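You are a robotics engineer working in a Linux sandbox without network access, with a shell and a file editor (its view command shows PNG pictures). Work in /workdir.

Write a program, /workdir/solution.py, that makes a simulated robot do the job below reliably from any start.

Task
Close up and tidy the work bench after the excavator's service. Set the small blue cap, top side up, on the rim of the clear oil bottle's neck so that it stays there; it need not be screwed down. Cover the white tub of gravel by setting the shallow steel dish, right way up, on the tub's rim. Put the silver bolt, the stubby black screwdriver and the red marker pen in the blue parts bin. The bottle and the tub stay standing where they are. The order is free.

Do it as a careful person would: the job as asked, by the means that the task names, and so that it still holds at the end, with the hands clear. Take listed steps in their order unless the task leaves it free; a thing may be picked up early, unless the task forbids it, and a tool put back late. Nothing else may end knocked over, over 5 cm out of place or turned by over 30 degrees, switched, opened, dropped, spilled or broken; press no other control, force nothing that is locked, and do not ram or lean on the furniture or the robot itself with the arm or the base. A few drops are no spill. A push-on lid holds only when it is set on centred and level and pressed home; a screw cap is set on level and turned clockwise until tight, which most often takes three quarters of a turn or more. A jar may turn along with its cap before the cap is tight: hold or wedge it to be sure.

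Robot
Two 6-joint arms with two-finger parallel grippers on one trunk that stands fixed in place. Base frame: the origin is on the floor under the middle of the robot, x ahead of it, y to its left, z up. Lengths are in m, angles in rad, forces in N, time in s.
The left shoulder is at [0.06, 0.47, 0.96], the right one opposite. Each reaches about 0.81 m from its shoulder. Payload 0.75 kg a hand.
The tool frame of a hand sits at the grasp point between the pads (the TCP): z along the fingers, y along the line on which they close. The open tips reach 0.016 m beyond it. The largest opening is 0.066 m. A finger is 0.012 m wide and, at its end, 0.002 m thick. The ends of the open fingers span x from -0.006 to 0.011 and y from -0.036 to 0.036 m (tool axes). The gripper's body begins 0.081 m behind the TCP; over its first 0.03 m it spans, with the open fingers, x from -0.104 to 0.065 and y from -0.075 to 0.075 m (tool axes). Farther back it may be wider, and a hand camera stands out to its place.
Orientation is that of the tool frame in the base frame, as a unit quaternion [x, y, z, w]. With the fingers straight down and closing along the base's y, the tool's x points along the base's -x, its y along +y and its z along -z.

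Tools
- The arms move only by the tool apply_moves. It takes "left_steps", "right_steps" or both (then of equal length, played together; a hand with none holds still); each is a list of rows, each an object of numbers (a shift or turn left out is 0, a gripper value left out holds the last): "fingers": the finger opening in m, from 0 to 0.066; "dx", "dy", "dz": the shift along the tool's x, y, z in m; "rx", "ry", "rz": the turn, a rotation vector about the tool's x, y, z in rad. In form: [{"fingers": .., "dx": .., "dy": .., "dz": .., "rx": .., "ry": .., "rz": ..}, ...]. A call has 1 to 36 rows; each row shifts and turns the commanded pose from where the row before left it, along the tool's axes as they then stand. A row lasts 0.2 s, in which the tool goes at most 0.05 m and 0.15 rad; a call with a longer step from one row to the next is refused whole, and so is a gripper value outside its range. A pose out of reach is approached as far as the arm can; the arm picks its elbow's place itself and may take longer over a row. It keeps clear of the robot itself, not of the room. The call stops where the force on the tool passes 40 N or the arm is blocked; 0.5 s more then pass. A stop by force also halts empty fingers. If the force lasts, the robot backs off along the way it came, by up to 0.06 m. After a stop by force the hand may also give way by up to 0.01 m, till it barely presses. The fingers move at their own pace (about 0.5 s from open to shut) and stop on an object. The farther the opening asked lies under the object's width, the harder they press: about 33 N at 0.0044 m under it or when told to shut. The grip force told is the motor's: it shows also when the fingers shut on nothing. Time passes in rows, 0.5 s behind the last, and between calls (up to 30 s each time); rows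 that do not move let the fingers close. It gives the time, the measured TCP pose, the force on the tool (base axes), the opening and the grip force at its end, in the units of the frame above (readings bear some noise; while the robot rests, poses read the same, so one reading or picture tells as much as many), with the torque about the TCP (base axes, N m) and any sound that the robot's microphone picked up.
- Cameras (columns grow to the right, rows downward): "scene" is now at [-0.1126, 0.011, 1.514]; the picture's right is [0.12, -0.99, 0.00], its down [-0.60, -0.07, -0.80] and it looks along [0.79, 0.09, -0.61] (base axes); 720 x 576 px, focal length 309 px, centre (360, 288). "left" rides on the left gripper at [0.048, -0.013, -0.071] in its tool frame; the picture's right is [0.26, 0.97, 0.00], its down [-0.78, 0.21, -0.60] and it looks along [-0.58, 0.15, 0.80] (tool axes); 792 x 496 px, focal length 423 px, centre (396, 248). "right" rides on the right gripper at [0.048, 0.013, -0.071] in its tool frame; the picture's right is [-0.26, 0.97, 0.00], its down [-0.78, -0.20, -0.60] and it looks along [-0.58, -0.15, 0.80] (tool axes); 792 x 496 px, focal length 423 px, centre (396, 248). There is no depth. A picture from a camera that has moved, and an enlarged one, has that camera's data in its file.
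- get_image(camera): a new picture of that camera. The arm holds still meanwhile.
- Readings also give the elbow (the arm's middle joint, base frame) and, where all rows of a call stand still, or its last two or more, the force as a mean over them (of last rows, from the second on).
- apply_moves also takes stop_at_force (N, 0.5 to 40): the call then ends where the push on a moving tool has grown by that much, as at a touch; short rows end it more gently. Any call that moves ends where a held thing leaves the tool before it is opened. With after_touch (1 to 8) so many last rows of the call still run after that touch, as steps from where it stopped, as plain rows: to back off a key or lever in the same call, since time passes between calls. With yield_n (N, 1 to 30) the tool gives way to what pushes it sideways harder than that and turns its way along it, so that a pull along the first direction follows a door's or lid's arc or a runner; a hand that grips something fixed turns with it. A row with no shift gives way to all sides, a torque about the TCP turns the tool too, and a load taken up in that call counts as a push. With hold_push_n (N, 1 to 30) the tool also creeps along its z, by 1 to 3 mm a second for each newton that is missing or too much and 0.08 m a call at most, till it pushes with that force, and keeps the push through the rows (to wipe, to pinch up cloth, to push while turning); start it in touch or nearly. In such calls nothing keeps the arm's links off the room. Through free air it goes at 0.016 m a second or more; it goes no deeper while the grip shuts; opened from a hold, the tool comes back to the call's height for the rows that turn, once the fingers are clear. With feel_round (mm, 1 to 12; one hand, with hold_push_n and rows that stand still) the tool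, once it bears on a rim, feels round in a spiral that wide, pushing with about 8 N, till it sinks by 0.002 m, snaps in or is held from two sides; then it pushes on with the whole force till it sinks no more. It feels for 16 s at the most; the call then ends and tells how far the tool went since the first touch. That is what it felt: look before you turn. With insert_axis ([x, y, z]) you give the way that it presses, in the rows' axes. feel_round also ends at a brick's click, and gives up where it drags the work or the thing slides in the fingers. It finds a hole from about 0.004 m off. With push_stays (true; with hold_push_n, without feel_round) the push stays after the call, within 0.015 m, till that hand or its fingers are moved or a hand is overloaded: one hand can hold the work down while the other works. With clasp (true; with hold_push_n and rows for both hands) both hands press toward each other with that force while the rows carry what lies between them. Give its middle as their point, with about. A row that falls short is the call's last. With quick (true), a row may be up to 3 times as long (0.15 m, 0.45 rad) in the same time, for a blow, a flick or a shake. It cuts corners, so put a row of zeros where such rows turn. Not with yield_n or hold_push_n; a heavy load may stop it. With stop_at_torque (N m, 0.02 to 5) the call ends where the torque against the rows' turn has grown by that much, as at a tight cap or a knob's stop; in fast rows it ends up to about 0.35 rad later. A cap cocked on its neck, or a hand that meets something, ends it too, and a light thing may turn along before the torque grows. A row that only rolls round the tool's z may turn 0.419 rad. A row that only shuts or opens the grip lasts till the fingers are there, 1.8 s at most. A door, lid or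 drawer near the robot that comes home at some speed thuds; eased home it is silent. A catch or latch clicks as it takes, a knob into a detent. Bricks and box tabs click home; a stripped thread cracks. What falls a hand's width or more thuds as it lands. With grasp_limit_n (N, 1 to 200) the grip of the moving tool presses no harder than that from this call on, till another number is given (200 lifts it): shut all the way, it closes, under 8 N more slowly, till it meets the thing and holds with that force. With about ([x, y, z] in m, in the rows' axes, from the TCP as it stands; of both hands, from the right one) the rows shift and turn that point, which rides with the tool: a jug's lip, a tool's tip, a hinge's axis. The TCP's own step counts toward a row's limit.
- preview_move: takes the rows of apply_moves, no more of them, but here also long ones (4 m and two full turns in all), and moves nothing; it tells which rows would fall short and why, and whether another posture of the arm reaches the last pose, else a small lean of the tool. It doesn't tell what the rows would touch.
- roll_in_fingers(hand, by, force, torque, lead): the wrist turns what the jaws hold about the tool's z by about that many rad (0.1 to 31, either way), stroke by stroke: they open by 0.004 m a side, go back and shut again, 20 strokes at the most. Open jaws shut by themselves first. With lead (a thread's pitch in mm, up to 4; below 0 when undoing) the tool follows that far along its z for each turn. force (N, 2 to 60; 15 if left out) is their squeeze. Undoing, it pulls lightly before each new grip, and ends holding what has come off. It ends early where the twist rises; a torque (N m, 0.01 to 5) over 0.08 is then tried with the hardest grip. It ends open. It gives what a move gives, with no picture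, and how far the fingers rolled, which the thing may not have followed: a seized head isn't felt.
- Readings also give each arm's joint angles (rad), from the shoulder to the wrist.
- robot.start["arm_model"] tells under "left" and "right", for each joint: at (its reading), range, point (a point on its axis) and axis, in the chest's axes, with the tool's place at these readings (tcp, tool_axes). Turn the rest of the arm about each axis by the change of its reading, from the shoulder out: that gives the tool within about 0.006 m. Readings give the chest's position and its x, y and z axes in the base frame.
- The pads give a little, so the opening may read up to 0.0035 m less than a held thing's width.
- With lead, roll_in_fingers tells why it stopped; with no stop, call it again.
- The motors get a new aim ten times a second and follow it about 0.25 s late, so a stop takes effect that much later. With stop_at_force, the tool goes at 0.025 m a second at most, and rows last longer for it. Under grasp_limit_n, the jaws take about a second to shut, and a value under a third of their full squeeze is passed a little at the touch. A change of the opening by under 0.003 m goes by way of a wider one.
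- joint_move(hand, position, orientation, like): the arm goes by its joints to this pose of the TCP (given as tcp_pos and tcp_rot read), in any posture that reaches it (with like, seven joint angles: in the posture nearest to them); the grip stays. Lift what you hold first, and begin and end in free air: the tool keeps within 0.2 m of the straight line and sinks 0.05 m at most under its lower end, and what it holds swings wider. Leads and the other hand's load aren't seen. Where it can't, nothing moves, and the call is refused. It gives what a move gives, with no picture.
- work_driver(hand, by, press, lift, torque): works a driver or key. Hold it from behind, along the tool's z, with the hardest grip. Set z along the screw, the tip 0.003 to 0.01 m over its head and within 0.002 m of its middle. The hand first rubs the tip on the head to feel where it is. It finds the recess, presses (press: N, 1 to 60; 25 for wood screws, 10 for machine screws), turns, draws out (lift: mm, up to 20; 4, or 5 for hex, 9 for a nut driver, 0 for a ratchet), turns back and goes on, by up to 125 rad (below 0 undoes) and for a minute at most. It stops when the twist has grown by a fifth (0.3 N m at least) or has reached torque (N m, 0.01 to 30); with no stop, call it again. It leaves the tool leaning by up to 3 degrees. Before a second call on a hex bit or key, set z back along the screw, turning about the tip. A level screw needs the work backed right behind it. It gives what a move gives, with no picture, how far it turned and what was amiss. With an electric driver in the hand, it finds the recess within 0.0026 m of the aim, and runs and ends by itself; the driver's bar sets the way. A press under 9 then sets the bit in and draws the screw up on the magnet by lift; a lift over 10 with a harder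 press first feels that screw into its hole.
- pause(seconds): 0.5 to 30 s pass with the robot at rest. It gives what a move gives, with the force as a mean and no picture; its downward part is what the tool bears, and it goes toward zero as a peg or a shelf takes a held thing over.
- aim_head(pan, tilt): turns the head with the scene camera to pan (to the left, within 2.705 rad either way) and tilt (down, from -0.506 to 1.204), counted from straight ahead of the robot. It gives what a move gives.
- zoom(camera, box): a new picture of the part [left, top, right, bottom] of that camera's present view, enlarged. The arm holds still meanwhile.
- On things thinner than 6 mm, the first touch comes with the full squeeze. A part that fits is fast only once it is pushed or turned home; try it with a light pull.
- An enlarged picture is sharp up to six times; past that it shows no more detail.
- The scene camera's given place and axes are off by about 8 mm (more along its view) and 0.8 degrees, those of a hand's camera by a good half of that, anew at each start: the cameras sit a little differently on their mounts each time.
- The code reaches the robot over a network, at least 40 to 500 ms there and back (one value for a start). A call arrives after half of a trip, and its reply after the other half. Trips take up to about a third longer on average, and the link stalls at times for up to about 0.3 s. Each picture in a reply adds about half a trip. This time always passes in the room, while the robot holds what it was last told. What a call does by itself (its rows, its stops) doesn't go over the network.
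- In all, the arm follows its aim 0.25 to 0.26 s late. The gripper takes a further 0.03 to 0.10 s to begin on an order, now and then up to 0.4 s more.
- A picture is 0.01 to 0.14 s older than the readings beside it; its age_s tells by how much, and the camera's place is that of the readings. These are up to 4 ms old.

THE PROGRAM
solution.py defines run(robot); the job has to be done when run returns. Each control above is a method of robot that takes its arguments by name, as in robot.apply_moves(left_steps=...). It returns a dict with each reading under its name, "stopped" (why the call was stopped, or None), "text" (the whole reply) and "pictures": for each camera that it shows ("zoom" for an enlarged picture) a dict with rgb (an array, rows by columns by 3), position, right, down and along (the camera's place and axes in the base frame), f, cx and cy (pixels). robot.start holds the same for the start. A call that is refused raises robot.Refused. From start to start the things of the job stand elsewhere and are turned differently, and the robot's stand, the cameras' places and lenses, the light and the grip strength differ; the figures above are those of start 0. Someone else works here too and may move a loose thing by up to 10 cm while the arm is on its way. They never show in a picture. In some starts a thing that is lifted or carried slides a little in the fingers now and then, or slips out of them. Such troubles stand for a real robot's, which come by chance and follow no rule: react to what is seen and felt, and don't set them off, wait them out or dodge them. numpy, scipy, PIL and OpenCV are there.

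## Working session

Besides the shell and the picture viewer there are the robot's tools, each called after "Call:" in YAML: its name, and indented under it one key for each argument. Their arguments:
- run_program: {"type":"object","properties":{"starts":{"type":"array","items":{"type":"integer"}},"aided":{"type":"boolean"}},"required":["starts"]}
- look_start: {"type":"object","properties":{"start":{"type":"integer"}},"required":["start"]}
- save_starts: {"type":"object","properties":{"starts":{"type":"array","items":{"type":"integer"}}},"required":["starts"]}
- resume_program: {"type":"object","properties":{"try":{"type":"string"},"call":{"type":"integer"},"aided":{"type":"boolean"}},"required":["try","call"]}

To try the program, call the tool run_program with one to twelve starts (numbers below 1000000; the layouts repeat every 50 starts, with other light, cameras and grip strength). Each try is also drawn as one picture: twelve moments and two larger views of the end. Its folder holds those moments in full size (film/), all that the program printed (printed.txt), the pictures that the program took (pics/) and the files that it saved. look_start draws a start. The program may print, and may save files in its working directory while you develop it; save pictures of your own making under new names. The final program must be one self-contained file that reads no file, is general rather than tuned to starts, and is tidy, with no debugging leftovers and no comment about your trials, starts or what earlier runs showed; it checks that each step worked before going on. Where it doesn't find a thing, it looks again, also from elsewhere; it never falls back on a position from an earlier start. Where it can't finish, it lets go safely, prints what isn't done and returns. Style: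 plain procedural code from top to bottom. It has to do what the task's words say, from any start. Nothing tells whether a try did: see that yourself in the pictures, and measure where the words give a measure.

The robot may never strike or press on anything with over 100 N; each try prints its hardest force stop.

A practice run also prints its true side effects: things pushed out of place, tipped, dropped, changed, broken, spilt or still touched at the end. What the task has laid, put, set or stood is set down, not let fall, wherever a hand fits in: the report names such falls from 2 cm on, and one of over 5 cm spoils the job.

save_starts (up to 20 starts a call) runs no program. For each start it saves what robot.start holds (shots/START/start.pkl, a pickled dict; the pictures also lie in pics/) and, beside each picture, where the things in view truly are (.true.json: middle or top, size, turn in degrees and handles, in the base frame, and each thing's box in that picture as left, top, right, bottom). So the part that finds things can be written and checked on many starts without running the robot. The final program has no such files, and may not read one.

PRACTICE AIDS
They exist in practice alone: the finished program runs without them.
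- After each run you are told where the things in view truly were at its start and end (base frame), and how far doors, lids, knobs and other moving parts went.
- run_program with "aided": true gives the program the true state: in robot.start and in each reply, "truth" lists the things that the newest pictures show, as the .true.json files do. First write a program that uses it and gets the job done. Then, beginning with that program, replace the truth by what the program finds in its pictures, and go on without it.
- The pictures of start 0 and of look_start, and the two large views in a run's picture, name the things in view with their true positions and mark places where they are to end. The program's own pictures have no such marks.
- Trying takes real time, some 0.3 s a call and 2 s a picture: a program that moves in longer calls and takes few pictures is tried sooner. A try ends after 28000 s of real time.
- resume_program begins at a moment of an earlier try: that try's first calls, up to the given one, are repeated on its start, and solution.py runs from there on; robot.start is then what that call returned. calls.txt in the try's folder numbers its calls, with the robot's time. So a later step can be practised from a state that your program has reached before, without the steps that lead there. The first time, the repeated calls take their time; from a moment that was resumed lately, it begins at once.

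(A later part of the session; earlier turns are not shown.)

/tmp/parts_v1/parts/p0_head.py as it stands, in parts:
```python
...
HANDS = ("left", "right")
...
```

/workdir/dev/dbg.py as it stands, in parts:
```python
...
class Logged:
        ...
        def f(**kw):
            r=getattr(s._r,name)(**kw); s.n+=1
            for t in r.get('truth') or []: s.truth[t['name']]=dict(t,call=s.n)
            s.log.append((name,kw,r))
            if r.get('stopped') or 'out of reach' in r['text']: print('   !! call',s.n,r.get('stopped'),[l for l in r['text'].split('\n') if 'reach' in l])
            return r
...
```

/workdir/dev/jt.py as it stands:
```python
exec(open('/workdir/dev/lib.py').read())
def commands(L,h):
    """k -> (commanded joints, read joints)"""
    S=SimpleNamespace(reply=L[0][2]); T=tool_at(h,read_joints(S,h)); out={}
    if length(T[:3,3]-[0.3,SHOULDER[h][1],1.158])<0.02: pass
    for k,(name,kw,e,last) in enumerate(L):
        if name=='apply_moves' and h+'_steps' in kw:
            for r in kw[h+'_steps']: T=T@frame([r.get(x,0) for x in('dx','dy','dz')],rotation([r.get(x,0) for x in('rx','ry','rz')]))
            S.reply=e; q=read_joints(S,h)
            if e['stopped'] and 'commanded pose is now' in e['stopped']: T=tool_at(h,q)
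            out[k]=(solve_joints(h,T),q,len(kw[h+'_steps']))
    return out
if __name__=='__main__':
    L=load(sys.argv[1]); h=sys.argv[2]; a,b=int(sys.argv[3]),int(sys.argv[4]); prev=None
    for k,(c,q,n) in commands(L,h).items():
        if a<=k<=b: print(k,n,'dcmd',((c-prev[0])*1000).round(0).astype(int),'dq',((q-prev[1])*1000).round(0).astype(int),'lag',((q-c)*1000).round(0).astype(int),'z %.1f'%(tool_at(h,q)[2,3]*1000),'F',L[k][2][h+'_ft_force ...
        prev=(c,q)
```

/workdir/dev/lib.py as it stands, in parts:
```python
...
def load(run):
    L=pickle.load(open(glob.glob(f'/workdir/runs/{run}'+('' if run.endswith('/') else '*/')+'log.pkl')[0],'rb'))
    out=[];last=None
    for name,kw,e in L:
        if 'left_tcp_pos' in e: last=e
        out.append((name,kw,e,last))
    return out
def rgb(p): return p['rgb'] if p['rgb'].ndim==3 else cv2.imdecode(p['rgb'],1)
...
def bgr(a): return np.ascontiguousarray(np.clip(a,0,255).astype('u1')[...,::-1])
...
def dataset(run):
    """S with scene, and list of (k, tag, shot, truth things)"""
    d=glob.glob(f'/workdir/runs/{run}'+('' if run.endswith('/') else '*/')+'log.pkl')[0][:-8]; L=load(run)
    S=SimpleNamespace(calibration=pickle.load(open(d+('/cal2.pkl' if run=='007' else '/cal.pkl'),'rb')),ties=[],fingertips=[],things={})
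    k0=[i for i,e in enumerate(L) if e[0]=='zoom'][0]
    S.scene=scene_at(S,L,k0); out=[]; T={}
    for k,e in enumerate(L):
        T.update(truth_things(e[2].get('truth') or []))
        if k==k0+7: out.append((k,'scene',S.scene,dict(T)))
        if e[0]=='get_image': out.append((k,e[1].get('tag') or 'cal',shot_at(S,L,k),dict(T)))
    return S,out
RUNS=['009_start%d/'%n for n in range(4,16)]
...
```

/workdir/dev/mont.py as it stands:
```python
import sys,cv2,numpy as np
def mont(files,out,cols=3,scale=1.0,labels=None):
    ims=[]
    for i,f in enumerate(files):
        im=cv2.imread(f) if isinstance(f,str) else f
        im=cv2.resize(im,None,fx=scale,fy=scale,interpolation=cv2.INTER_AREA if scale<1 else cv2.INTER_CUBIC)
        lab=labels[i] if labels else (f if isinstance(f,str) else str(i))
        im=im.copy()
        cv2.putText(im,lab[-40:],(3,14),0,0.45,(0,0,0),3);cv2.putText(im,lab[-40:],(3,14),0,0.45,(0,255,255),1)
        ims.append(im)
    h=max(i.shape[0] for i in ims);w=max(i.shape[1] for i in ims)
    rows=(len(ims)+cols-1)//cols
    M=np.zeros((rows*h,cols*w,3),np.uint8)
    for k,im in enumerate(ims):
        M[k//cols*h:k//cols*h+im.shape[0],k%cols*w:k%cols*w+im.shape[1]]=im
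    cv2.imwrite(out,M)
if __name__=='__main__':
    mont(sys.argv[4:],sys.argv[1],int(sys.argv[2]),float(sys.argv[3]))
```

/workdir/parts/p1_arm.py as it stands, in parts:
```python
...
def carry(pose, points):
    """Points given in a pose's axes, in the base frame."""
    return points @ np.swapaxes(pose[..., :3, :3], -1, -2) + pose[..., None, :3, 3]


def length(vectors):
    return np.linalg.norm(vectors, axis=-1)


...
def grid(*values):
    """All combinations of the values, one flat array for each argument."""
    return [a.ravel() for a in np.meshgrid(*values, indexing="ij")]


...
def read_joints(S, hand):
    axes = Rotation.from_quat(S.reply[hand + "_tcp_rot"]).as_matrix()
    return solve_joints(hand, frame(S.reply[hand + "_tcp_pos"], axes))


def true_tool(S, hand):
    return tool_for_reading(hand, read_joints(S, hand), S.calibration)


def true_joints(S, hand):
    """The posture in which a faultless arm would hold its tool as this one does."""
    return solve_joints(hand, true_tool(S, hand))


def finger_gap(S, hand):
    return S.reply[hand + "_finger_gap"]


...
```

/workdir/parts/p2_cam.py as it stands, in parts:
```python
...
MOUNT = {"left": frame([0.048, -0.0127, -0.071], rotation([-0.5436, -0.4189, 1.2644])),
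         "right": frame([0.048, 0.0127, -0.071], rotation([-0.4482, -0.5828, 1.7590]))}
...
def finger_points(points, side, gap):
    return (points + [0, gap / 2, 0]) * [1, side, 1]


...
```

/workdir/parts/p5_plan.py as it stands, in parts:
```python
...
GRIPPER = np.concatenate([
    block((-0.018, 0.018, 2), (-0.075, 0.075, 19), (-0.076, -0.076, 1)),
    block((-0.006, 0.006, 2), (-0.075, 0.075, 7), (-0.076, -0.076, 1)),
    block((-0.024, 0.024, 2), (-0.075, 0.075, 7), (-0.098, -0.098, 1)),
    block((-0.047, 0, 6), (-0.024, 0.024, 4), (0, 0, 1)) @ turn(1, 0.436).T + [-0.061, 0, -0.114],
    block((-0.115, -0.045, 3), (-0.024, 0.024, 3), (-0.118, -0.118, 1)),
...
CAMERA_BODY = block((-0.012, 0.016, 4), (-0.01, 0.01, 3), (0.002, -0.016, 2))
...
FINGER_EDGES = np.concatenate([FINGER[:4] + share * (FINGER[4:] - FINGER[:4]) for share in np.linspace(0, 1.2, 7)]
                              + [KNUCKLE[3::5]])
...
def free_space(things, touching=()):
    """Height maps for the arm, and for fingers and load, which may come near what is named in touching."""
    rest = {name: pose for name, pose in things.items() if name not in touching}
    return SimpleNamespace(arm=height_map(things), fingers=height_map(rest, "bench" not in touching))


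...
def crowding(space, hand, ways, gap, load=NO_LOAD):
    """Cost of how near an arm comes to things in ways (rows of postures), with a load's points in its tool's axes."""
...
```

```bash
cd /workdir && sed -n '/^PLAN 41/,/^PLAN 402/p' runs/012_start2/printed.txt | grep -v "expect.*None sc.*hidden" | cut -c1-190; python3 dev/jt.py 012_start0/ left 266 276;  python3 dev/jt.py 012_start1/ right 212 222
```

```text
PLAN 41 marker left bin 18.4 [ 0.65  0.44  0.07  0.24  0.02 -0.01  0.    1.6  -0.15 -0.5   0.    0.  ] T[marker 0.381 0.328 0.909 yaw -110 tilt 0 @41]
    44 expect marker left sc 0.87 sh 0.85 there err [-4.1  3.2  0. ] yaw -1 tilt 0/0
    50 lower left 0.0 T[marker 0.381 0.328 0.909 yaw -110 tilt 0 @50] 
    50 aim [-0.8 -0.4] above 8.0
    51 expect marker left sc 0.87 sh 0.82 there err [-4.3  3.4  0. ] yaw -1 tilt 0/0
    55 lower left -2.1 T[marker 0.381 0.328 0.909 yaw -110 tilt 0 @55] 
    57 held marker err [-4.3  3.1 -0.3] yaw 0 tilt 0/1 gap 0.0181
    57 placing [-0.012  0.005  1.606 -0.132 -0.505  0.003] fall 34
   !! call 60 None ['left hand out of reach, approached as far as the arm can: row 7 (row 7: the arm is stretched; short by 0.02 m and 0.035 rad)']
    61 held marker err [-5.6  2.8  0.3] yaw 1 tilt 30/30 gap 0.0181
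    62 expect bin None sc 0.82 sh 0.73 there err [-3.7  3.1  0.5] yaw -0 tilt 0/0
    74 lower left 0.1 T[marker 0.675 0.196 0.955 yaw -3 tilt 31 @74] T[bin 0.670 0.180 0.962 yaw -5 tilt 0 @74]
    75 aim [-0.3  0.7] above 8.0
    79 lower left 2.5 T[marker 0.675 0.194 0.949 yaw -1 tilt 30 @79] T[bin 0.666 0.182 0.962 yaw -4 tilt 0 @79]
    81 let go T[marker 0.667 0.192 0.913 yaw 1 tilt 0 @81] T[bin 0.666 0.182 0.962 yaw -4 tilt 0 @81]
    85 expect bin left sc 0.82 sh 0.37 there err [-5.6  5.1  0.5] yaw -0 tilt 0/0
    85 find marker 1 left err [-7.5  3.3  0. ] yaw 0 tilt 0/0 0.79/0.85/0.0* | 0.65/0.79/0.0* | 0.59/0.75/0.1
    94 survey ['marker'] missing [] cpu 42 t 157.4
PLAN 94 screwdriver left bin 10.2 [-0.16 -0.28  0.59 -0.33 -0.02  0.07 -0.02 -1.55  0.31  0.03  0.01  0.  ] T[screwdriver 0.423 0.043 0.916 yaw 178 tilt 0 @94]
    98 expect screwdriver left sc 0.78 sh 1.00 there err [-6.6  3.6 -2. ] yaw -2 tilt 9/0
   102 lower left -0.3 T[screwdriver 0.423 0.043 0.916 yaw 178 tilt 0 @102] 
   104 aim [-0.3 -0.2] above 3.6
   105 expect screwdriver left sc 0.74 sh 0.90 there err [-7.   3.8 -2.6] yaw -2 tilt 10/0
   107 lower left 0.5 T[screwdriver 0.423 0.043 0.916 yaw 178 tilt 0 @107] 
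   109 held screwdriver err [-7.9  4.6 42.8] yaw -7 tilt 9/37 gap 0.0259
   109 placing [ 0.068 -0.017 -1.553  0.308  0.028  0.007] fall 7
   !! call 110 stopped in row 1 (left hand): the held thing left the tool; the commanded pose is now the measured one []
   110 gap 0.0 T[screwdriver 0.427 0.034 0.916 yaw -177 tilt 22 @110]
Starting over: the screwdriver has slipped out of the fingers.
   112 let go T[screwdriver 0.427 0.034 0.916 yaw -177 tilt 22 @112] T[bin 0.666 0.182 0.962 yaw -4 tilt 0 @112]
   122 find screwdriver 1 None err [-8.4  1.1 -0.8] yaw 2 tilt 5/22 0.87/1.00/1.0* | 0.44/1.00/0.4 | 0.43/1.00/1.0
   122 survey ['marker'] missing [] cpu 52 t 198.4
PLAN 122 screwdriver left bin 10.2 [ 0.38 -0.16  0.55 -0.51 -0.03  0.05 -0.01 -1.51  0.39  0.14  0.01  0.  ] T[screwdriver 0.427 0.034 0.916 yaw -177 tilt 22 @122]
   125 expect screwdriver left sc 0.78 sh 1.00 there err [-6.9  1.9 -2. ] yaw 2 tilt 9/22
   129 lower left -1.2 T[screwdriver 0.427 0.034 0.916 yaw -177 tilt 22 @129] 
   131 aim [ 0.1 -0.5] above 3.9
   132 expect screwdriver left sc 0.75 sh 0.87 there err [-7.2  2.5 -1.7] yaw 1 tilt 8/22
   135 lower left -1.0 T[screwdriver 0.427 0.034 0.916 yaw -177 tilt 22 @135] 
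   137 held screwdriver err [-7.3  2.2 -2. ] yaw 0 tilt 8/20 gap 0.0339
   137 placing [ 0.068 -0.016 -1.502  0.338  0.132  0.008] fall 8
Trying again: something holds the left arm up.
   143 miss 19
   153 survey ['marker'] missing ['screwdriver'] cpu 60 t 247.6
   153 held screwdriver err [ 0.3  1.5 -5.1] yaw -3 tilt 31/52 gap 0.0341
   153 placing [ 0.056 -0.016 -1.506  0.375  0.141  0.01 ] fall 10
   154 held screwdriver err [-7.3  0.5 -7.5] yaw 5 tilt 22/39 gap 0.0341
   155 expect bin None sc 0.80 sh 0.68 there err [-3.6  2.7  0.5] yaw -0 tilt 0/0
Trying again: something holds the left arm up.
   170 survey ['marker'] missing ['screwdriver'] cpu 63 t 272.5
   170 held screwdriver err [ 0.9  2.  -4.9] yaw -2 tilt 31/51 gap 0.0338
   170 placing [ 0.057 -0.012 -1.502  0.302  0.201  0.007] fall 8
   172 held screwdriver err [-7.   0.7 -5.4] yaw 3 tilt 20/29 gap 0.0335
   173 expect bin None sc 0.80 sh 0.63 there err [-4.2  2.7  0.5] yaw 0 tilt 0/0
Trying again: something holds the left arm up.
   180 miss 14
   189 survey ['marker'] missing ['screwdriver'] cpu 66 t 298.7
   189 held screwdriver err [-3.4  2.4 -1.1] yaw -0 tilt 33/41 gap 0.0335
   189 placing [ 0.439  0.212 -1.421  0.     0.     0.   ] fall 0
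   190 held screwdriver err [-4.8  0.6 -0.2] yaw -1 tilt 0/11 gap 0.0335
   198 lower left -0.5 T[screwdriver 0.445 0.210 0.924 yaw -81 tilt 13 @198] T[bin 0.664 0.183 0.962 yaw -5 tilt 0 @198]
   200 aim [0.3 0.1] above 6.7
   204 lower left 2.9 T[screwdriver 0.445 0.211 0.918 yaw -81 tilt 12 @204] T[bin 0.664 0.183 0.962 yaw -5 tilt 0 @204]
   206 let go T[screwdriver 0.448 0.210 0.916 yaw -81 tilt 0 @206] T[bin 0.664 0.183 0.962 yaw -5 tilt 0 @206]
   216 survey ['marker'] missing [] cpu 69 t 328.2
PLAN 216 screwdriver left bin 9.5 [-0.13 -0.19  0.48  0.52 -0.02  0.05 -0.01 -1.54  0.05  0.22  0.    0.  ] T[screwdriver 0.448 0.210 0.916 yaw -81 tilt 0 @216]
   219 expect screwdriver left sc 0.20 sh 1.00 GONE err [-14.4 -67.9   1. ] yaw -1 tilt 3/0
Starting over: the screwdriver is not where it was.
   220 let go T[screwdriver 0.449 0.273 0.916 yaw -83 tilt 0 @220] T[bin 0.664 0.183 0.962 yaw -5 tilt 0 @220]
   229 find screwdriver 1 None err [-9.   1.3  0.3] yaw -6 tilt 1/0 0.78/1.00/1.0* | 0.46/1.00/1.0 | 0.44/1.00/0.4
   229 survey ['marker'] missing [] cpu 78 t 346.2
PLAN 229 screwdriver left bin 9.5 [-0.13 -0.19  0.48  0.52 -0.02  0.05 -0.01 -1.54  0.05  0.22  0.    0.  ] T[screwdriver 0.449 0.273 0.916 yaw -83 tilt 0 @229]
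   232 expect screwdriver left sc 0.79 sh 1.00 there err [-6.   1.8 -0.7] yaw -2 tilt 4/0
   234 expect screwdriver left sc 0.80 sh 1.00 there err [-5.9  1.9 -1.4] yaw -1 tilt 6/0
   242 lower left 0.7 T[screwdriver 0.449 0.273 0.916 yaw -83 tilt 0 @242] 
   243 aim [-0.   0.9] above 5.2
   244 expect screwdriver left sc 0.78 sh 0.99 there err [-5.9  2.2 -2.1] yaw -1 tilt 9/0
   246 lower left -0.1 T[screwdriver 0.449 0.273 0.916 yaw -83 tilt 0 @246] 
   248 held screwdriver err [-5.1  2.1 -2.1] yaw -0 tilt 5/2 gap 0.0338
   248 placing [ 0.052 -0.006 -1.558  0.077  0.216  0.004] fall 6
   251 miss 16
   251 held screwdriver err [-4.9  2.3 -2.2] yaw 0 tilt 15/12 gap 0.0334
   252 expect bin None sc 0.79 sh 0.50 there err [-3.8  3.4  0.5] yaw -0 tilt 0/0
   !! call 254 stopped in row 4 (left hand): the force on the tool passed its limit at 40 N (the readings are from after the stop); the commanded pose is now the measured one []
Trying again: the left arm was stopped: stopped in row 4 (left hand): the force on the tool passed its limit at 40 N (the readings are from after the stop); the commanded pose is now the mea
   !! call 257 None ['left hand out of reach, approached as far as the arm can: row 25 (row 25: joint 5 at its end (1 is at the shoulder); short by 0.034 m and 0.087 rad)']
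   !! call 258 None ['left hand out of reach, approached as far as the arm can: row 1 (row 1: joint 5 at its end (1 is at the shoulder); short by 0.028 m and 0.087 rad)']
   !! call 259 None ['left hand out of reach, approached as far as the arm can: row 1 (row 1: joint 5 at its end (1 is at the shoulder); short by 0.011 m and 0.0 rad)']
   269 expect bin None sc 0.50 sh 0.97 GONE err [ -4.2 -10.6   0.5] yaw -0 tilt 0/0
   269 find bin 1 None err [-4.3  3.6  0.5] yaw -0 tilt 0/0 0.80/1.00/0.7* | 0.72/1.00/0.7* | 0.51/1.00/0.6
   269 survey ['marker'] missing ['screwdriver'] cpu 90 t 405.9
   269 held screwdriver err [-3.5  2.6 -2.4] yaw 0 tilt 28/32 gap 0.0328
   269 placing [ 0.047 -0.006 -1.549  0.086  0.203  0.002] fall 4
   271 held screwdriver err [-5.2  1.8 -2.3] yaw 1 tilt 13/16 gap 0.0328
   272 expect bin None sc 0.83 sh 0.62 there err [-4.3  3.   0.5] yaw -0 tilt 0/0
   274 miss 16
   274 held screwdriver err [-5.3  1.8 -2.1] yaw 1 tilt 14/18 gap 0.0328
   275 expect bin None sc 0.82 sh 0.56 there err [-4.3  3.   0.5] yaw -0 tilt 0/0
   !! call 277 stopped in row 3 (left hand): the force on the tool passed its limit at 40 N (the readings are from after the stop); the commanded pose is now the measured one []
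Trying again: the left arm was stopped: stopped in row 3 (left hand): the force on the tool passed its limit at 40 N (the readings are from after the stop); the commanded pose is now the mea
   289 survey ['marker'] missing ['screwdriver'] cpu 94 t 434.9
   289 held screwdriver err [-3.7  3.1 -2.3] yaw 0 tilt 27/31 gap 0.0328
   289 placing [ 0.04  -0.006 -1.549  0.084  0.22   0.004] fall 7
Trying again: something holds the left arm up.
   294 miss 15
   304 survey ['marker'] missing ['screwdriver'] cpu 97 t 457.4
   304 held screwdriver err [-1.4  3.1  4.1] yaw 0 tilt 27/21 gap 0.0322
   304 placing [ 0.439  0.181 -1.462  0.     0.     0.   ] fall 0
   305 held screwdriver err [-4.6 -2.8  2.9] yaw 0 tilt 1/15 gap 0.0322
   313 lower left -1.9 T[screwdriver 0.442 0.183 0.920 yaw -84 tilt 14 @313] T[bin 0.669 0.222 0.962 yaw -2 tilt 0 @313]
   314 aim [0.6 0.4] above 6.8
   318 lower left 2.2 T[screwdriver 0.444 0.185 0.917 yaw -84 tilt 13 @318] T[bin 0.669 0.222 0.962 yaw -2 tilt 0 @318]
   320 let go T[screwdriver 0.441 0.186 0.916 yaw -84 tilt 22 @320] T[bin 0.669 0.222 0.962 yaw -2 tilt 0 @320]
   330 survey ['marker'] missing [] cpu 100 t 485.9
PLAN 330 bolt left bin 10.7 [-0.31  0.62 -0.74  0.34 -0.01 -0.04  0.03 -1.44 -0.07 -0.08  0.01  0.  ] T[bolt 0.401 -0.139 0.909 yaw 128 tilt 0 @330]
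   334 expect bolt left sc 0.78 sh 0.96 there err [-7.1  2.6 -2.5] yaw 3 tilt 0/0
   346 lower left -1.2 T[bolt 0.401 -0.139 0.909 yaw 128 tilt 0 @346] 
   348 aim [-0.4 -0.5] above 5.7
   349 expect bolt left sc 0.72 sh 1.00 there err [-6.5  2.1 -2.5] yaw 3 tilt 0/0
   352 lower left 0.3 T[bolt 0.401 -0.139 0.909 yaw 128 tilt 0 @352] 
   354 held bolt err [-6.3  3.1 -2.2] yaw 0 tilt 1/1 gap 0.0081
   354 placing [-0.039  0.036 -1.439 -0.073 -0.046  0.009] fall 13
Trying again: something holds the left arm up.
   367 survey ['marker'] missing ['bolt'] cpu 108 t 533.5
   367 held bolt err [-6.3  1.6 -0.3] yaw 2 tilt 42/41 gap 0.0084
   367 placing [ 0.03   0.033 -2.105  0.284  0.008  0.012] fall 14
   369 held bolt err [-5.7  2.6  0.6] yaw 1 tilt 17/22 gap 0.0084
   370 expect bin None sc 0.82 sh 0.72 there err [-3.5  2.9  0.5] yaw -1 tilt 0/0
   380 lower left 0.3 T[bolt 0.706 0.194 0.932 yaw 146 tilt 22 @380] T[bin 0.669 0.222 0.962 yaw -2 tilt 0 @380]
   381 aim [-0.2  0.1] above 7.3
   386 lower left -2.2 T[bolt 0.704 0.193 0.920 yaw 146 tilt 22 @386] T[bin 0.669 0.222 0.962 yaw -2 tilt 0 @386]
   388 let go T[bolt 0.703 0.190 0.913 yaw 146 tilt 0 @388] T[bin 0.669 0.222 0.962 yaw -2 tilt 0 @388]
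   389 miss 12
   392 expect bin left sc 0.80 sh 0.89 there err [-4.8  3.9  0.5] yaw -0 tilt 0/0
   392 find marker 1 left NOT FOUND T[marker 0.667 0.295 0.914 yaw 22 tilt 72 @392] 0.42/1.00/0.0 | 0.39/1.00/0.0 | 0.39/1.00/0.0
   392 find bolt 1 left err [-6.2  3.9 -2.5] yaw -1 tilt 0/0 0.58/1.00/0.1* | 0.52/1.00/0.1* | 0.51/1.00/0.1*
   402 find marker 1 None NOT FOUND T[marker 0.667 0.295 0.914 yaw 22 tilt 72 @402] 0.50/1.00/0.4 | 0.46/1.00/0.4 | 0.44/1.00/0.4
   402 find marker 0  NOT FOUND T[marker 0.667 0.295 0.914 yaw 22 tilt 72 @402] 
   402 survey ['bolt'] missing ['marker'] cpu 116 t 577.2
PLAN 402 dish right tub 0.7 [ 0.44 -0.17 -0.41  0.86  0.    0.    0.   -0.21  0.    0.    0.    0.  ] T[dish 0.620 -0.040 0.921 yaw -90 tilt 0 @402]
266 2 dcmd [0 3 0 0 0 0] dq [ 0  2 -5 -2  2 -1] lag [  2   8 -10   6  13   1] z 938.2 F [-9.1, 6.8, 1.9]
267 2 dcmd [0 3 0 0 0 0] dq [  0   0   9  -1 -11   2] lag [ 2  5 -1  4  2  2] z 935.5 F [4.5, -3.8, 4.3]
268 2 dcmd [0 3 0 0 0 0] dq [ 0  1  2  1  3 -2] lag [2 4 0 5 5 1] z 933.6 F [-19.0, 15.2, -1.7]
269 3 dcmd [0 0 0 0 0 0] dq [-1  3 -4  1  2 -3] lag [ 2  7 -4  7  7 -2] z 933.3 F [-1.3, 0.5, 4.7]
270 4 dcmd [   0    5 -137    7  132  -13] dq [   0    5 -106    7  119  -17] lag [ 1  7 27  7 -6 -6] z 960.1 F [-28.2, 21.4, -9.4]
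272 8 dcmd [   2 -106 -238    6  183  -19] dq [  -1  -43 -280    3  208  -23] lag [ -1  69 -15   4  19 -10] z 1080.1 F [-1.5, 2.5, -12.1]
273 8 dcmd [-118  -18  164   36  -38  -61] dq [-117  -87  179   31  -57  -51] lag [0 0 0 0 0 0] z 1071.4 F [-20.2, 23.0, -13.5]
274 3 dcmd [   0  168 -364    5  221  -10] dq [   3   98 -219    3  147   -4] lag [  3 -70 145  -2 -74   6] z 1077.4 F [-15.2, 15.8, -10.1]
275 15 dcmd [  785 -1214  1245    29   631  -620] dq [  812 -1141  1116     6   679  -598] lag [ 30   3  16 -25 -27  28] z 1187.5 F [12.7, 2.3, 8.6]
276 2 dcmd [-27  20 -18  19  17 -21] dq [-26   1  -5  20  19 -24] lag [ 30 -16  28 -24 -24  25] z 1188.7 F [-9.0, 0.7, -16.5]
212 2 dcmd [0 3 0 0 0 0] dq [  0  -2   7   0 -13  -2] lag [  1   0   2 -10  -3  -3] z 930.4 F [6.4, 6.0, 6.4]
213 2 dcmd [0 3 0 0 0 0] dq [ 0  8 -4  3  8  2] lag [ 1  6 -1 -7  5 -1] z 925.8 F [-19.3, -17.2, -3.8]
214 3 dcmd [0 0 0 0 0 0] dq [-1  3 -6 -3  7  3] lag [  0   8  -7 -10  12   2] z 925.7 F [-23.2, -21.8, -0.3]
215 3 dcmd [   0   45 -193   -8  158   28] dq [   2   50 -183   -8  156   29] lag [ 2 13  3 -9 11  3] z 950.0 F [-28.3, -27.5, -10.6]
217 6 dcmd [  2 -23   4  -9   7   7] dq [  0 -37   1   1  -3   4] lag [0 0 0 0 0 0] z 973.9 F [-3.9, -2.0, 0.7]
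218 3 dcmd [   0  165 -359  -10  218   34] dq [   1  148 -278  -13  186   32] lag [  0 -17  81  -3 -33  -2] z 966.7 F [3.3, 3.2, -0.8]
219 9 dcmd [   1 -267   61    1  -31   -1] dq [  -1 -222   33   10  -21    0] lag [ -1  28  53   6 -22  -1] z 1099.6 F [5.7, 5.0, -7.6]
220 16 dcmd [ -841 -1198  1177   -99   591   932] dq [ -879 -1219  1134   -80   604   902] lag [-39   7  10  25  -9 -31] z 1212.5 F [10.9, -3.1, 10.1]
221 4 dcmd [113 137 -19 -60  16  82] dq [117 117 -11 -62  18  82] lag [-35 -13  18  23  -8 -31] z 1190.2 F [-10.9, -2.3, -18.5]
```

```bash
cd /workdir && sed -i "s/'z %.1f'%(tool_at(h,q)\[2,3\]\*1000)/'q',q[1:5].round(2),'z %.1f'%(tool_at(h,q)[2,3]*1000)/" dev/jt.py && python3 dev/jt.py 012_start2/ left 57 81; python3 dev/jt.py 012_start2/ left 137 143; python3 dev/jt.py 012_start2/ left 154 159;  python3 dev/jt.py 012_start2/ left 248 256; python3 - <<'E'
exec(open('/workdir/dev/lib.py').read())
D=[]
for run in ['011']+['012_start%d/'%i for i in range(4)]+RUNS:
    L=load(run)
    for name,kw,e,last in L:
        if name=='apply_moves':
            for h in HANDS:
                if h+'_steps' in kw: D.append((read_joints(SimpleNamespace(reply=e),h)[2],length(np.array(e[h+'_ft_force'])),bool(e['stopped'])))
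D=np.array(D)
for a in np.arange(0.2,1.6,0.1):
    d=D[(D[:,0]>a)&(D[:,0]<=a+0.1)]
    if len(d): print('%.1f'%a,len(d),np.percentile(d[:,1],[50,90,100]).round(0),d[:,2].sum())
E
```

```text
57 5 dcmd [  1 -89 -84   4 129  -6] dq [  1 -54 -75   5 123  -6] lag [ 0 28  7  5 -2 -1] q [ 0.03  1.88 -0.13  1.23] z 957.6 F [2.8, -1.4, -8.6]
58 36 dcmd [  -23   648 -1631   146    84  4394] dq [  -23   615 -1603   146    73  4386] lag [  0  -5  36   4 -14  -9] q [0.65 0.28 0.02 1.3 ] z 1219.9 F [3.4, -0.2, 2.5]
59 1 dcmd [0 0 0 0 0 0] dq [ -1  12 -24   3  13   0] lag [-1  7 12  7 -1 -9] q [0.66 0.26 0.02 1.31] z 1219.9 F [4.1, 0.0, 1.5]
60 12 dcmd [ -3 358 -48   3  24   7] dq [ -3 169   6  -5  -2  16] lag [  -1 -182   66    0  -28   -1] q [0.83 0.26 0.01 1.31] z 1108.5 F [-9.3, 3.1, -2.4]
61 7 dcmd [  1 162   0   5  -1  -9] dq [  2 148  33   7 -18 -10] lag [   1 -197   99    2  -45   -3] q [0.98 0.3  0.02 1.29] z 998.4 F [-7.0, 2.2, 1.0]
63 4 dcmd [  -1 -198  353    7 -242  -21] dq [   0 -128  298    6 -216  -17] lag [   2 -127   44    1  -19    1] q [0.85 0.59 0.03 1.08] z 989.1 F [34.6, -14.7, 5.4]
64 3 dcmd [0 9 0 0 0 0] dq [ 0 -4  5  0 -1  0] lag [   2 -140   49    1  -20    1] q [0.84 0.6  0.03 1.08] z 989.8 F [-4.2, 1.9, -6.5]
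65 3 dcmd [0 9 0 0 0 0] dq [ 1  1  4 -1 -6  3] lag [   3 -148   54    0  -26    4] q [0.85 0.6  0.03 1.07] z 988.0 F [24.7, -11.0, 5.8]
66 3 dcmd [0 9 0 0 0 0] dq [ 0  2  5  0 -4 -3] lag [   3 -155   59    0  -30    1] q [0.85 0.61 0.03 1.07] z 985.4 F [18.6, -9.1, 5.1]
67 3 dcmd [0 9 0 0 0 0] dq [ 0 -6 12  0 -2  2] lag [   3 -170   71    0  -33    3] q [0.84 0.62 0.03 1.06] z 984.5 F [-17.9, 7.5, -6.9]
68 3 dcmd [0 9 0 0 0 0] dq [ 0  3 -3  1 -1 -1] lag [   3 -176   68    1  -34    3] q [0.84 0.62 0.03 1.06] z 984.1 F [12.2, -5.5, 6.4]
69 3 dcmd [0 9 0 0 0 0] dq [ 0  2  8  1 -5 -1] lag [   3 -184   76    2  -39    2] q [0.85 0.63 0.03 1.06] z 980.2 F [-11.9, 4.6, -2.5]
70 3 dcmd [0 9 0 0 0 0] dq [  0  13 -14  -4  12  -1] lag [   3 -179   63   -2  -27    1] q [0.86 0.61 0.02 1.07] z 975.4 F [-23.9, 9.3, -4.4]
71 2 dcmd [0 5 0 0 0 0] dq [ 1  8 -2  2 -2  2] lag [   3 -177   61    0  -29    3] q [0.87 0.61 0.03 1.07] z 971.3 F [-29.4, 13.3, -6.1]
72 2 dcmd [0 3 0 0 0 0] dq [ 0  0  1  0 -1  0] lag [   3 -180   62    0  -30    3] q [0.87 0.61 0.03 1.07] z 971.1 F [-11.6, 5.6, 0.8]
73 2 dcmd [0 3 0 0 0 0] dq [ 0  7 -9 -1  6 -2] lag [   3 -176   52   -1  -24    1] q [0.87 0.6  0.03 1.07] z 969.4 F [-28.6, 13.0, -4.9]
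74 2 dcmd [0 3 0 0 0 0] dq [ 0  0  5  1 -7  0] lag [   4 -179   57   -1  -31    1] q [0.87 0.61 0.03 1.07] z 968.2 F [12.5, -5.7, 7.8]
75 2 dcmd [  0   0   0 -14  -1  -1] dq [  2   1  -3 -13   5   3] lag [   6 -178   54    1  -26    5] q [0.87 0.6  0.01 1.07] z 968.3 F [-7.1, 3.0, 2.0]
76 3 dcmd [0 7 0 0 0 0] dq [-1  2  0  0 -2 -1] lag [   5 -183   54    1  -28    4] q [0.88 0.6  0.01 1.07] z 967.2 F [-7.4, 4.0, 4.1]
77 2 dcmd [0 6 0 0 0 0] dq [  0  12 -16   1  13   0] lag [   5 -177   38    1  -14    4] q [0.89 0.59 0.01 1.08] z 964.3 F [-26.9, 13.4, -2.9]
78 2 dcmd [0 4 0 0 0 0] dq [  0  -1  13   0 -12   0] lag [   5 -182   52    2  -26    4] q [0.89 0.6  0.01 1.07] z 961.1 F [14.6, -6.3, 12.4]
79 2 dcmd [0 3 0 0 0 0] dq [  0  -6  12   1 -13   0] lag [   5 -191   64    2  -39    4] q [0.88 0.61 0.01 1.06] z 961.7 F [18.5, -7.8, 13.3]
80 3 dcmd [0 0 0 0 0 0] dq [ 0 -1  1  0 -1  0] lag [   5 -192   65    2  -40    3] q [0.88 0.61 0.01 1.06] z 961.7 F [-4.4, 2.9, 4.5]
81 4 dcmd [   0  102 -351   -9  232   21] dq [   0   64 -251   -6  191    9] lag [   5 -230  166    5  -81   -8] q [0.94 0.36 0.01 1.25] z 999.1 F [-21.6, 10.7, -5.1]
137 6 dcmd [  0 -93 -73 -45  85  80] dq [  0 -42 -76 -49  90  86] lag [ 0 45 -2 -6  3  6] q [0.59 1.19 0.62 1.13] z 955.4 F [0.7, 0.0, -9.7]
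138 16 dcmd [   5 -341 -406  -81  328  255] dq [   6 -354 -404  -83  331  252] lag [ 1 31  0 -9  6  3] q [0.23 0.78 0.54 1.46] z 1263.4 F [1.1, -1.0, -9.6]
139 10 dcmd [ 501  641 -187 -500 -502  484] dq [ 497  619 -203 -498 -491  474] lag [ -3  10 -16  -7  17  -6] q [0.85 0.58 0.04 0.97] z 1006.6 F [-7.9, 4.0, 1.5]
140 4 dcmd [  -6  -76  182   19 -154  -21] dq [  -3  -61  168   17 -154   10] lag [  0  24 -30 -10  18  25] q [0.79 0.75 0.06 0.81] z 997.4 F [25.4, -15.7, 10.9]
141 4 dcmd [  1  62  15  -3  -1 -24] dq [-3 -5 13 12 -9  7] lag [ -3 -43 -32   5   9  56] q [0.79 0.76 0.07 0.8 ] z 996.6 F [7.1, -4.8, 22.6]
142 3 dcmd [   2    8 -116  -11   91   23] dq [   6   51 -105  -21   93  -14] lag [  0   0 -22  -5  11  20] q [0.84 0.66 0.05 0.9 ] z 993.7 F [-27.1, 14.6, -1.2]
143 7 dcmd [   2  -66 -238  -19  182   24] dq [   4   -5 -268  -24  203    4] lag [  2  61 -52 -10  32  -1] q [0.83 0.39 0.03 1.1 ] z 1084.5 F [4.0, -2.8, -1.8]
154 26 dcmd [-510 1135 -982   44 -920 2566] dq [ -524  1140 -1043    50  -878  2553] lag [  2  32 -57  -8  44  -5] q [ 0.86  0.38 -0.01  1.13] z 1063.9 F [-19.7, 11.3, -5.0]
156 2 dcmd [   6 -102  149   -9 -101  -10] dq [   3  -74  175   -7 -125    1] lag [  0  60 -30  -6  20   6] q [ 0.79  0.55 -0.01  1.01] z 1057.4 F [31.8, -19.1, 7.8]
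157 5 dcmd [   3  -29  322   17 -287  -24] dq [   1  -70  330   17 -300   -1] lag [ -2  19 -22  -6   6  29] q [0.72 0.88 0.   0.71] z 1003.0 F [23.7, -14.0, 12.0]
158 3 dcmd [  0  61   0 -10  15 -19] dq [ 0 -2  3 -3  5  3] lag [ -3 -44 -18   2  -4  51] q [0.72 0.89 0.   0.71] z 1002.1 F [-4.3, -1.8, 19.5]
159 3 dcmd [   2    1 -101   -6   84   14] dq [  4  40 -85 -13  96 -14] lag [-1 -5 -3 -5  8 23] q [ 0.76  0.8  -0.01  0.81] z 998.3 F [-23.1, 11.8, -3.2]
248 5 dcmd [ -1 -88 -73  10  96  50] dq [  1 -45 -70   7  96  48] lag [ 2 43 -7 -9  3  3] q [0.5  1.29 0.39 1.72] z 956.5 F [0.8, 0.4, -8.8]
249 3 dcmd [  -1 -103    1   -1   -1    0] dq [  0 -99  -4   0   3   1] lag [  3  47 -11  -9   6   4] q [0.4  1.28 0.39 1.72] z 999.2 F [2.7, -0.8, -8.8]
250 17 dcmd [  73  -82 -753 -186 -650 1787] dq [  73  -86 -762 -186 -634 1784] lag [  2  44 -20  -9  22   1] q [0.32 0.52 0.2  1.09] z 1358.6 F [0.5, -1.5, -8.2]
251 22 dcmd [  -2  581  156   30 -130  -51] dq [  -4  535  135   27 -136  -39] lag [  1  -3 -40 -11  16  14] q [0.85 0.66 0.23 0.95] z 978.6 F [8.7, -6.6, 15.7]
253 5 dcmd [   1  -78  141   32 -122  -58] dq [  -3  -61  127   29 -116  -33] lag [ -3  15 -54 -14  22  38] q [0.79 0.78 0.26 0.84] z 981.6 F [22.2, -15.8, 15.7]
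254 4 dcmd [ -5   5 -31   2  -5  40] dq [ -2  -9  22  16 -26   1] lag [0 0 0 0 0 0] q [0.78 0.81 0.27 0.81] z 982.3 F [-6.5, 4.4, -0.8]
255 3 dcmd [  0  34 -99 -27  87  39] dq [  0  20 -87 -28  78  38] lag [  0 -14  12  -1 -10  -1] q [0.8  0.72 0.25 0.89] z 995.2 F [-27.0, 17.2, -6.3]
256 3 dcmd [   0   62 -221  -38  168   61] dq [   0   53 -204  -33  162   54] lag [ -1 -24  30   4 -16  -8] q [0.86 0.51 0.21 1.05] z 1024.2 F [-27.5, 15.9, -8.3]
0.2 12 [ 8. 15. 16.] 0.0
0.3 15 [13. 26. 28.] 0.0
0.4 14 [23. 31. 32.] 0.0
0.5 76 [29. 34. 41.] 3.0
0.6 107 [22. 34. 39.] 0.0
0.7 154 [21. 34. 38.] 0.0
0.8 235 [19. 30. 35.] 1.0
0.9 151 [14. 29. 35.] 1.0
1.0 198 [19. 26. 29.] 0.0
1.1 75 [ 9. 23. 27.] 0.0
1.2 66 [ 9. 22. 26.] 0.0
1.3 102 [ 9. 20. 25.] 1.0
1.4 376 [13. 17. 31.] 0.0
1.5 94 [ 8. 17. 21.] 0.0
```

View /workdir/runs/012_start2/film.png

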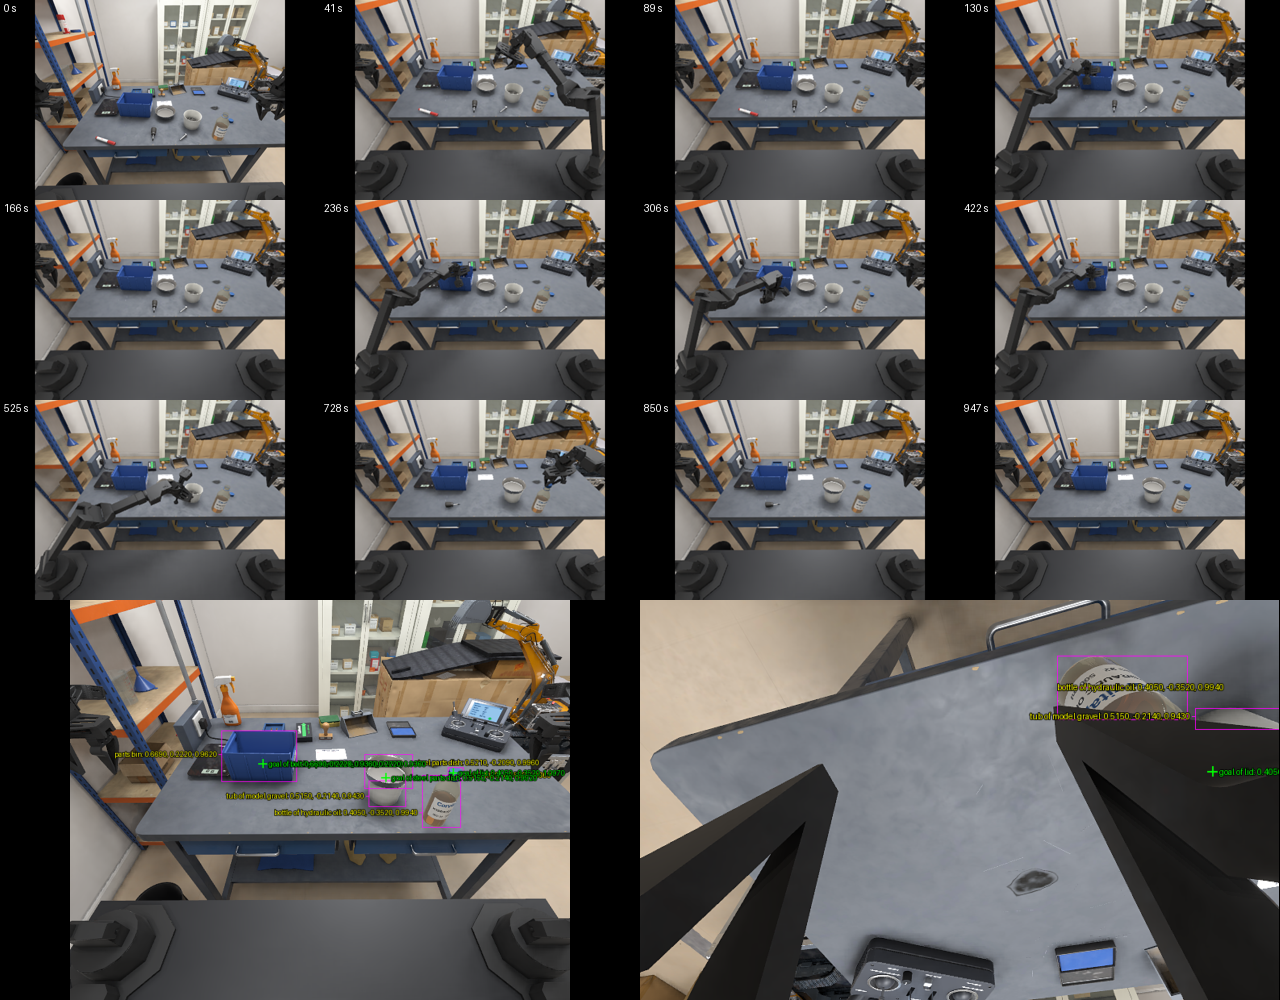

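```bash
cd /workdir && python3 - <<'E'
exec(open('/workdir/dev/lib.py').read())
L=load('012_start2/')
ims=[]
for k in (62,155,252,272,275,370):
    im=bgr(rgb(L[k][2]['pictures']['zoom'])); seen=cv2.imdecode(L[k][1]['seen'],0)
    cs,_=cv2.findContours(seen,cv2.RETR_LIST,cv2.CHAIN_APPROX_NONE); cv2.drawContours(im,cs,-1,(0,255,0),1); ims.append(im)
mont(ims,'/workdir/view/m.png',3,0.8,None)
E
```

```text
(no output)
```

View /workdir/view/m.png

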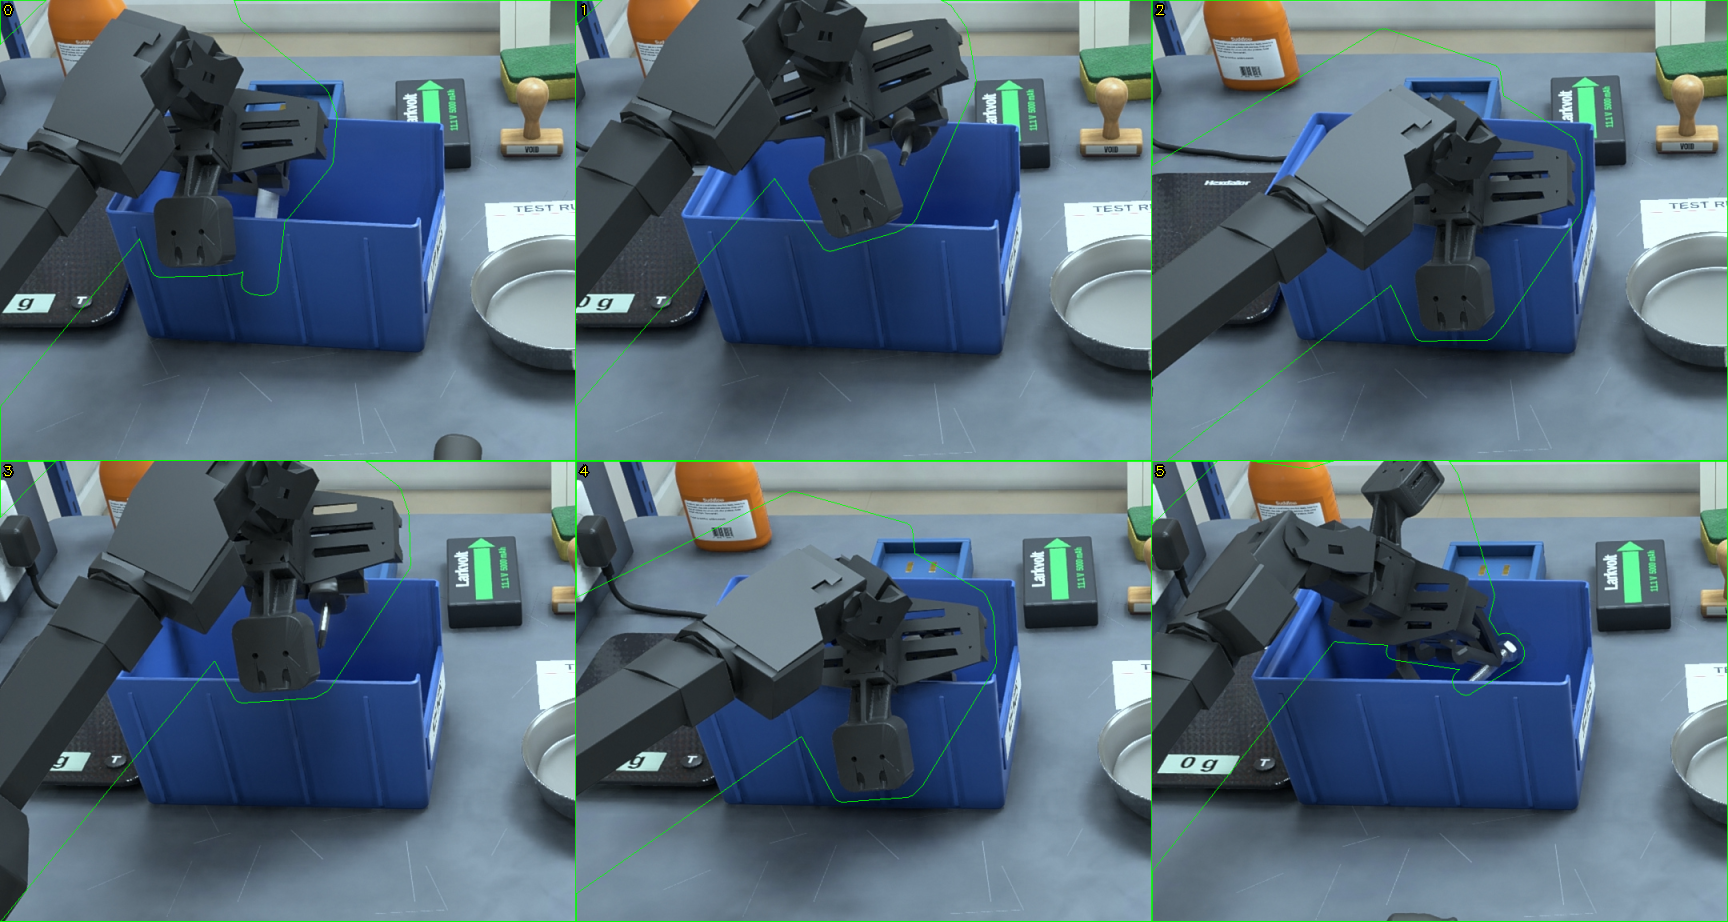

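```bash
cd /workdir && cat > dev/rim.py <<'E'
exec(open('/workdir/dev/lib.py').read())
import matplotlib; matplotlib.use('Agg'); import matplotlib.pyplot as plt
run=sys.argv[1]; h=sys.argv[2]; L=load(run); ks=[int(k) for k in sys.argv[3].split(',')]
fig,ax=plt.subplots(2,len(ks),figsize=(4*len(ks),8),squeeze=False)
body=np.r_[GRIPPER,CAMERA_BODY+MOUNT[h][:3,3]]
for i,k in enumerate(ks):
    j=max(j for j in range(k+2) if 'state' in L[j][1]); st=pickle.loads(L[j][1]['state'])
    sts=pickle.load(open(glob.glob(f'/workdir/runs/{run}states.pkl')[0],'rb')); st=pickle.loads(sts[max(j for j in sts if j<=k)])
    S=SimpleNamespace(reply=L[k][3],calibration=st['calibration']); T=true_tool(S,h); B=st['things']['bin']
    t=np.linspace(-1,1,200)[:,None]
    rim=np.r_[t*[.1175,0,0]+[0,.073,.125],t*[.1175,0,0]+[0,-.073,.125],t*[0,.075,0]+[-.112,0,.125]]
    p=carry(np.linalg.inv(T)@B,rim); f=np.concatenate([finger_points(FINGER_EDGES,s,finger_gap(S,h)) for s in(-1,1)])
    for a,(u,v) in zip(ax[:,i],((0,2),(1,2))):
        m=(np.abs(p[:,1])<0.085)&(np.abs(p[:,0])<0.12)
        a.plot(body[:,u],body[:,v],'k.',f[:,u],f[:,v],'g.',ms=3); a.scatter(p[m,u],p[m,v],c=p[m,1-u],cmap='jet',s=4,vmin=-.08,vmax=.08); a.set_aspect('equal'); a.grid(); a.set_ylim(.03,-.2); a.set_title(k)
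    print(k,crowding(free_space({'bin':B},('bench',)),h,true_joints(S,h)[None,None],finger_gap(S,h)))
plt.tight_layout(); plt.savefig('/workdir/view/m.png',dpi=75)
E
python3 dev/rim.py 012_start2/ left 79,141,158,251,253,652
```

```text
Traceback (most recent call last):
  File "/workdir/dev/rim.py", line 2, in <module>
    import matplotlib; matplotlib.use('Agg'); import matplotlib.pyplot as plt
    ^^^^^^^^^^^^^^^^^
ModuleNotFoundError: No module named 'matplotlib'
```

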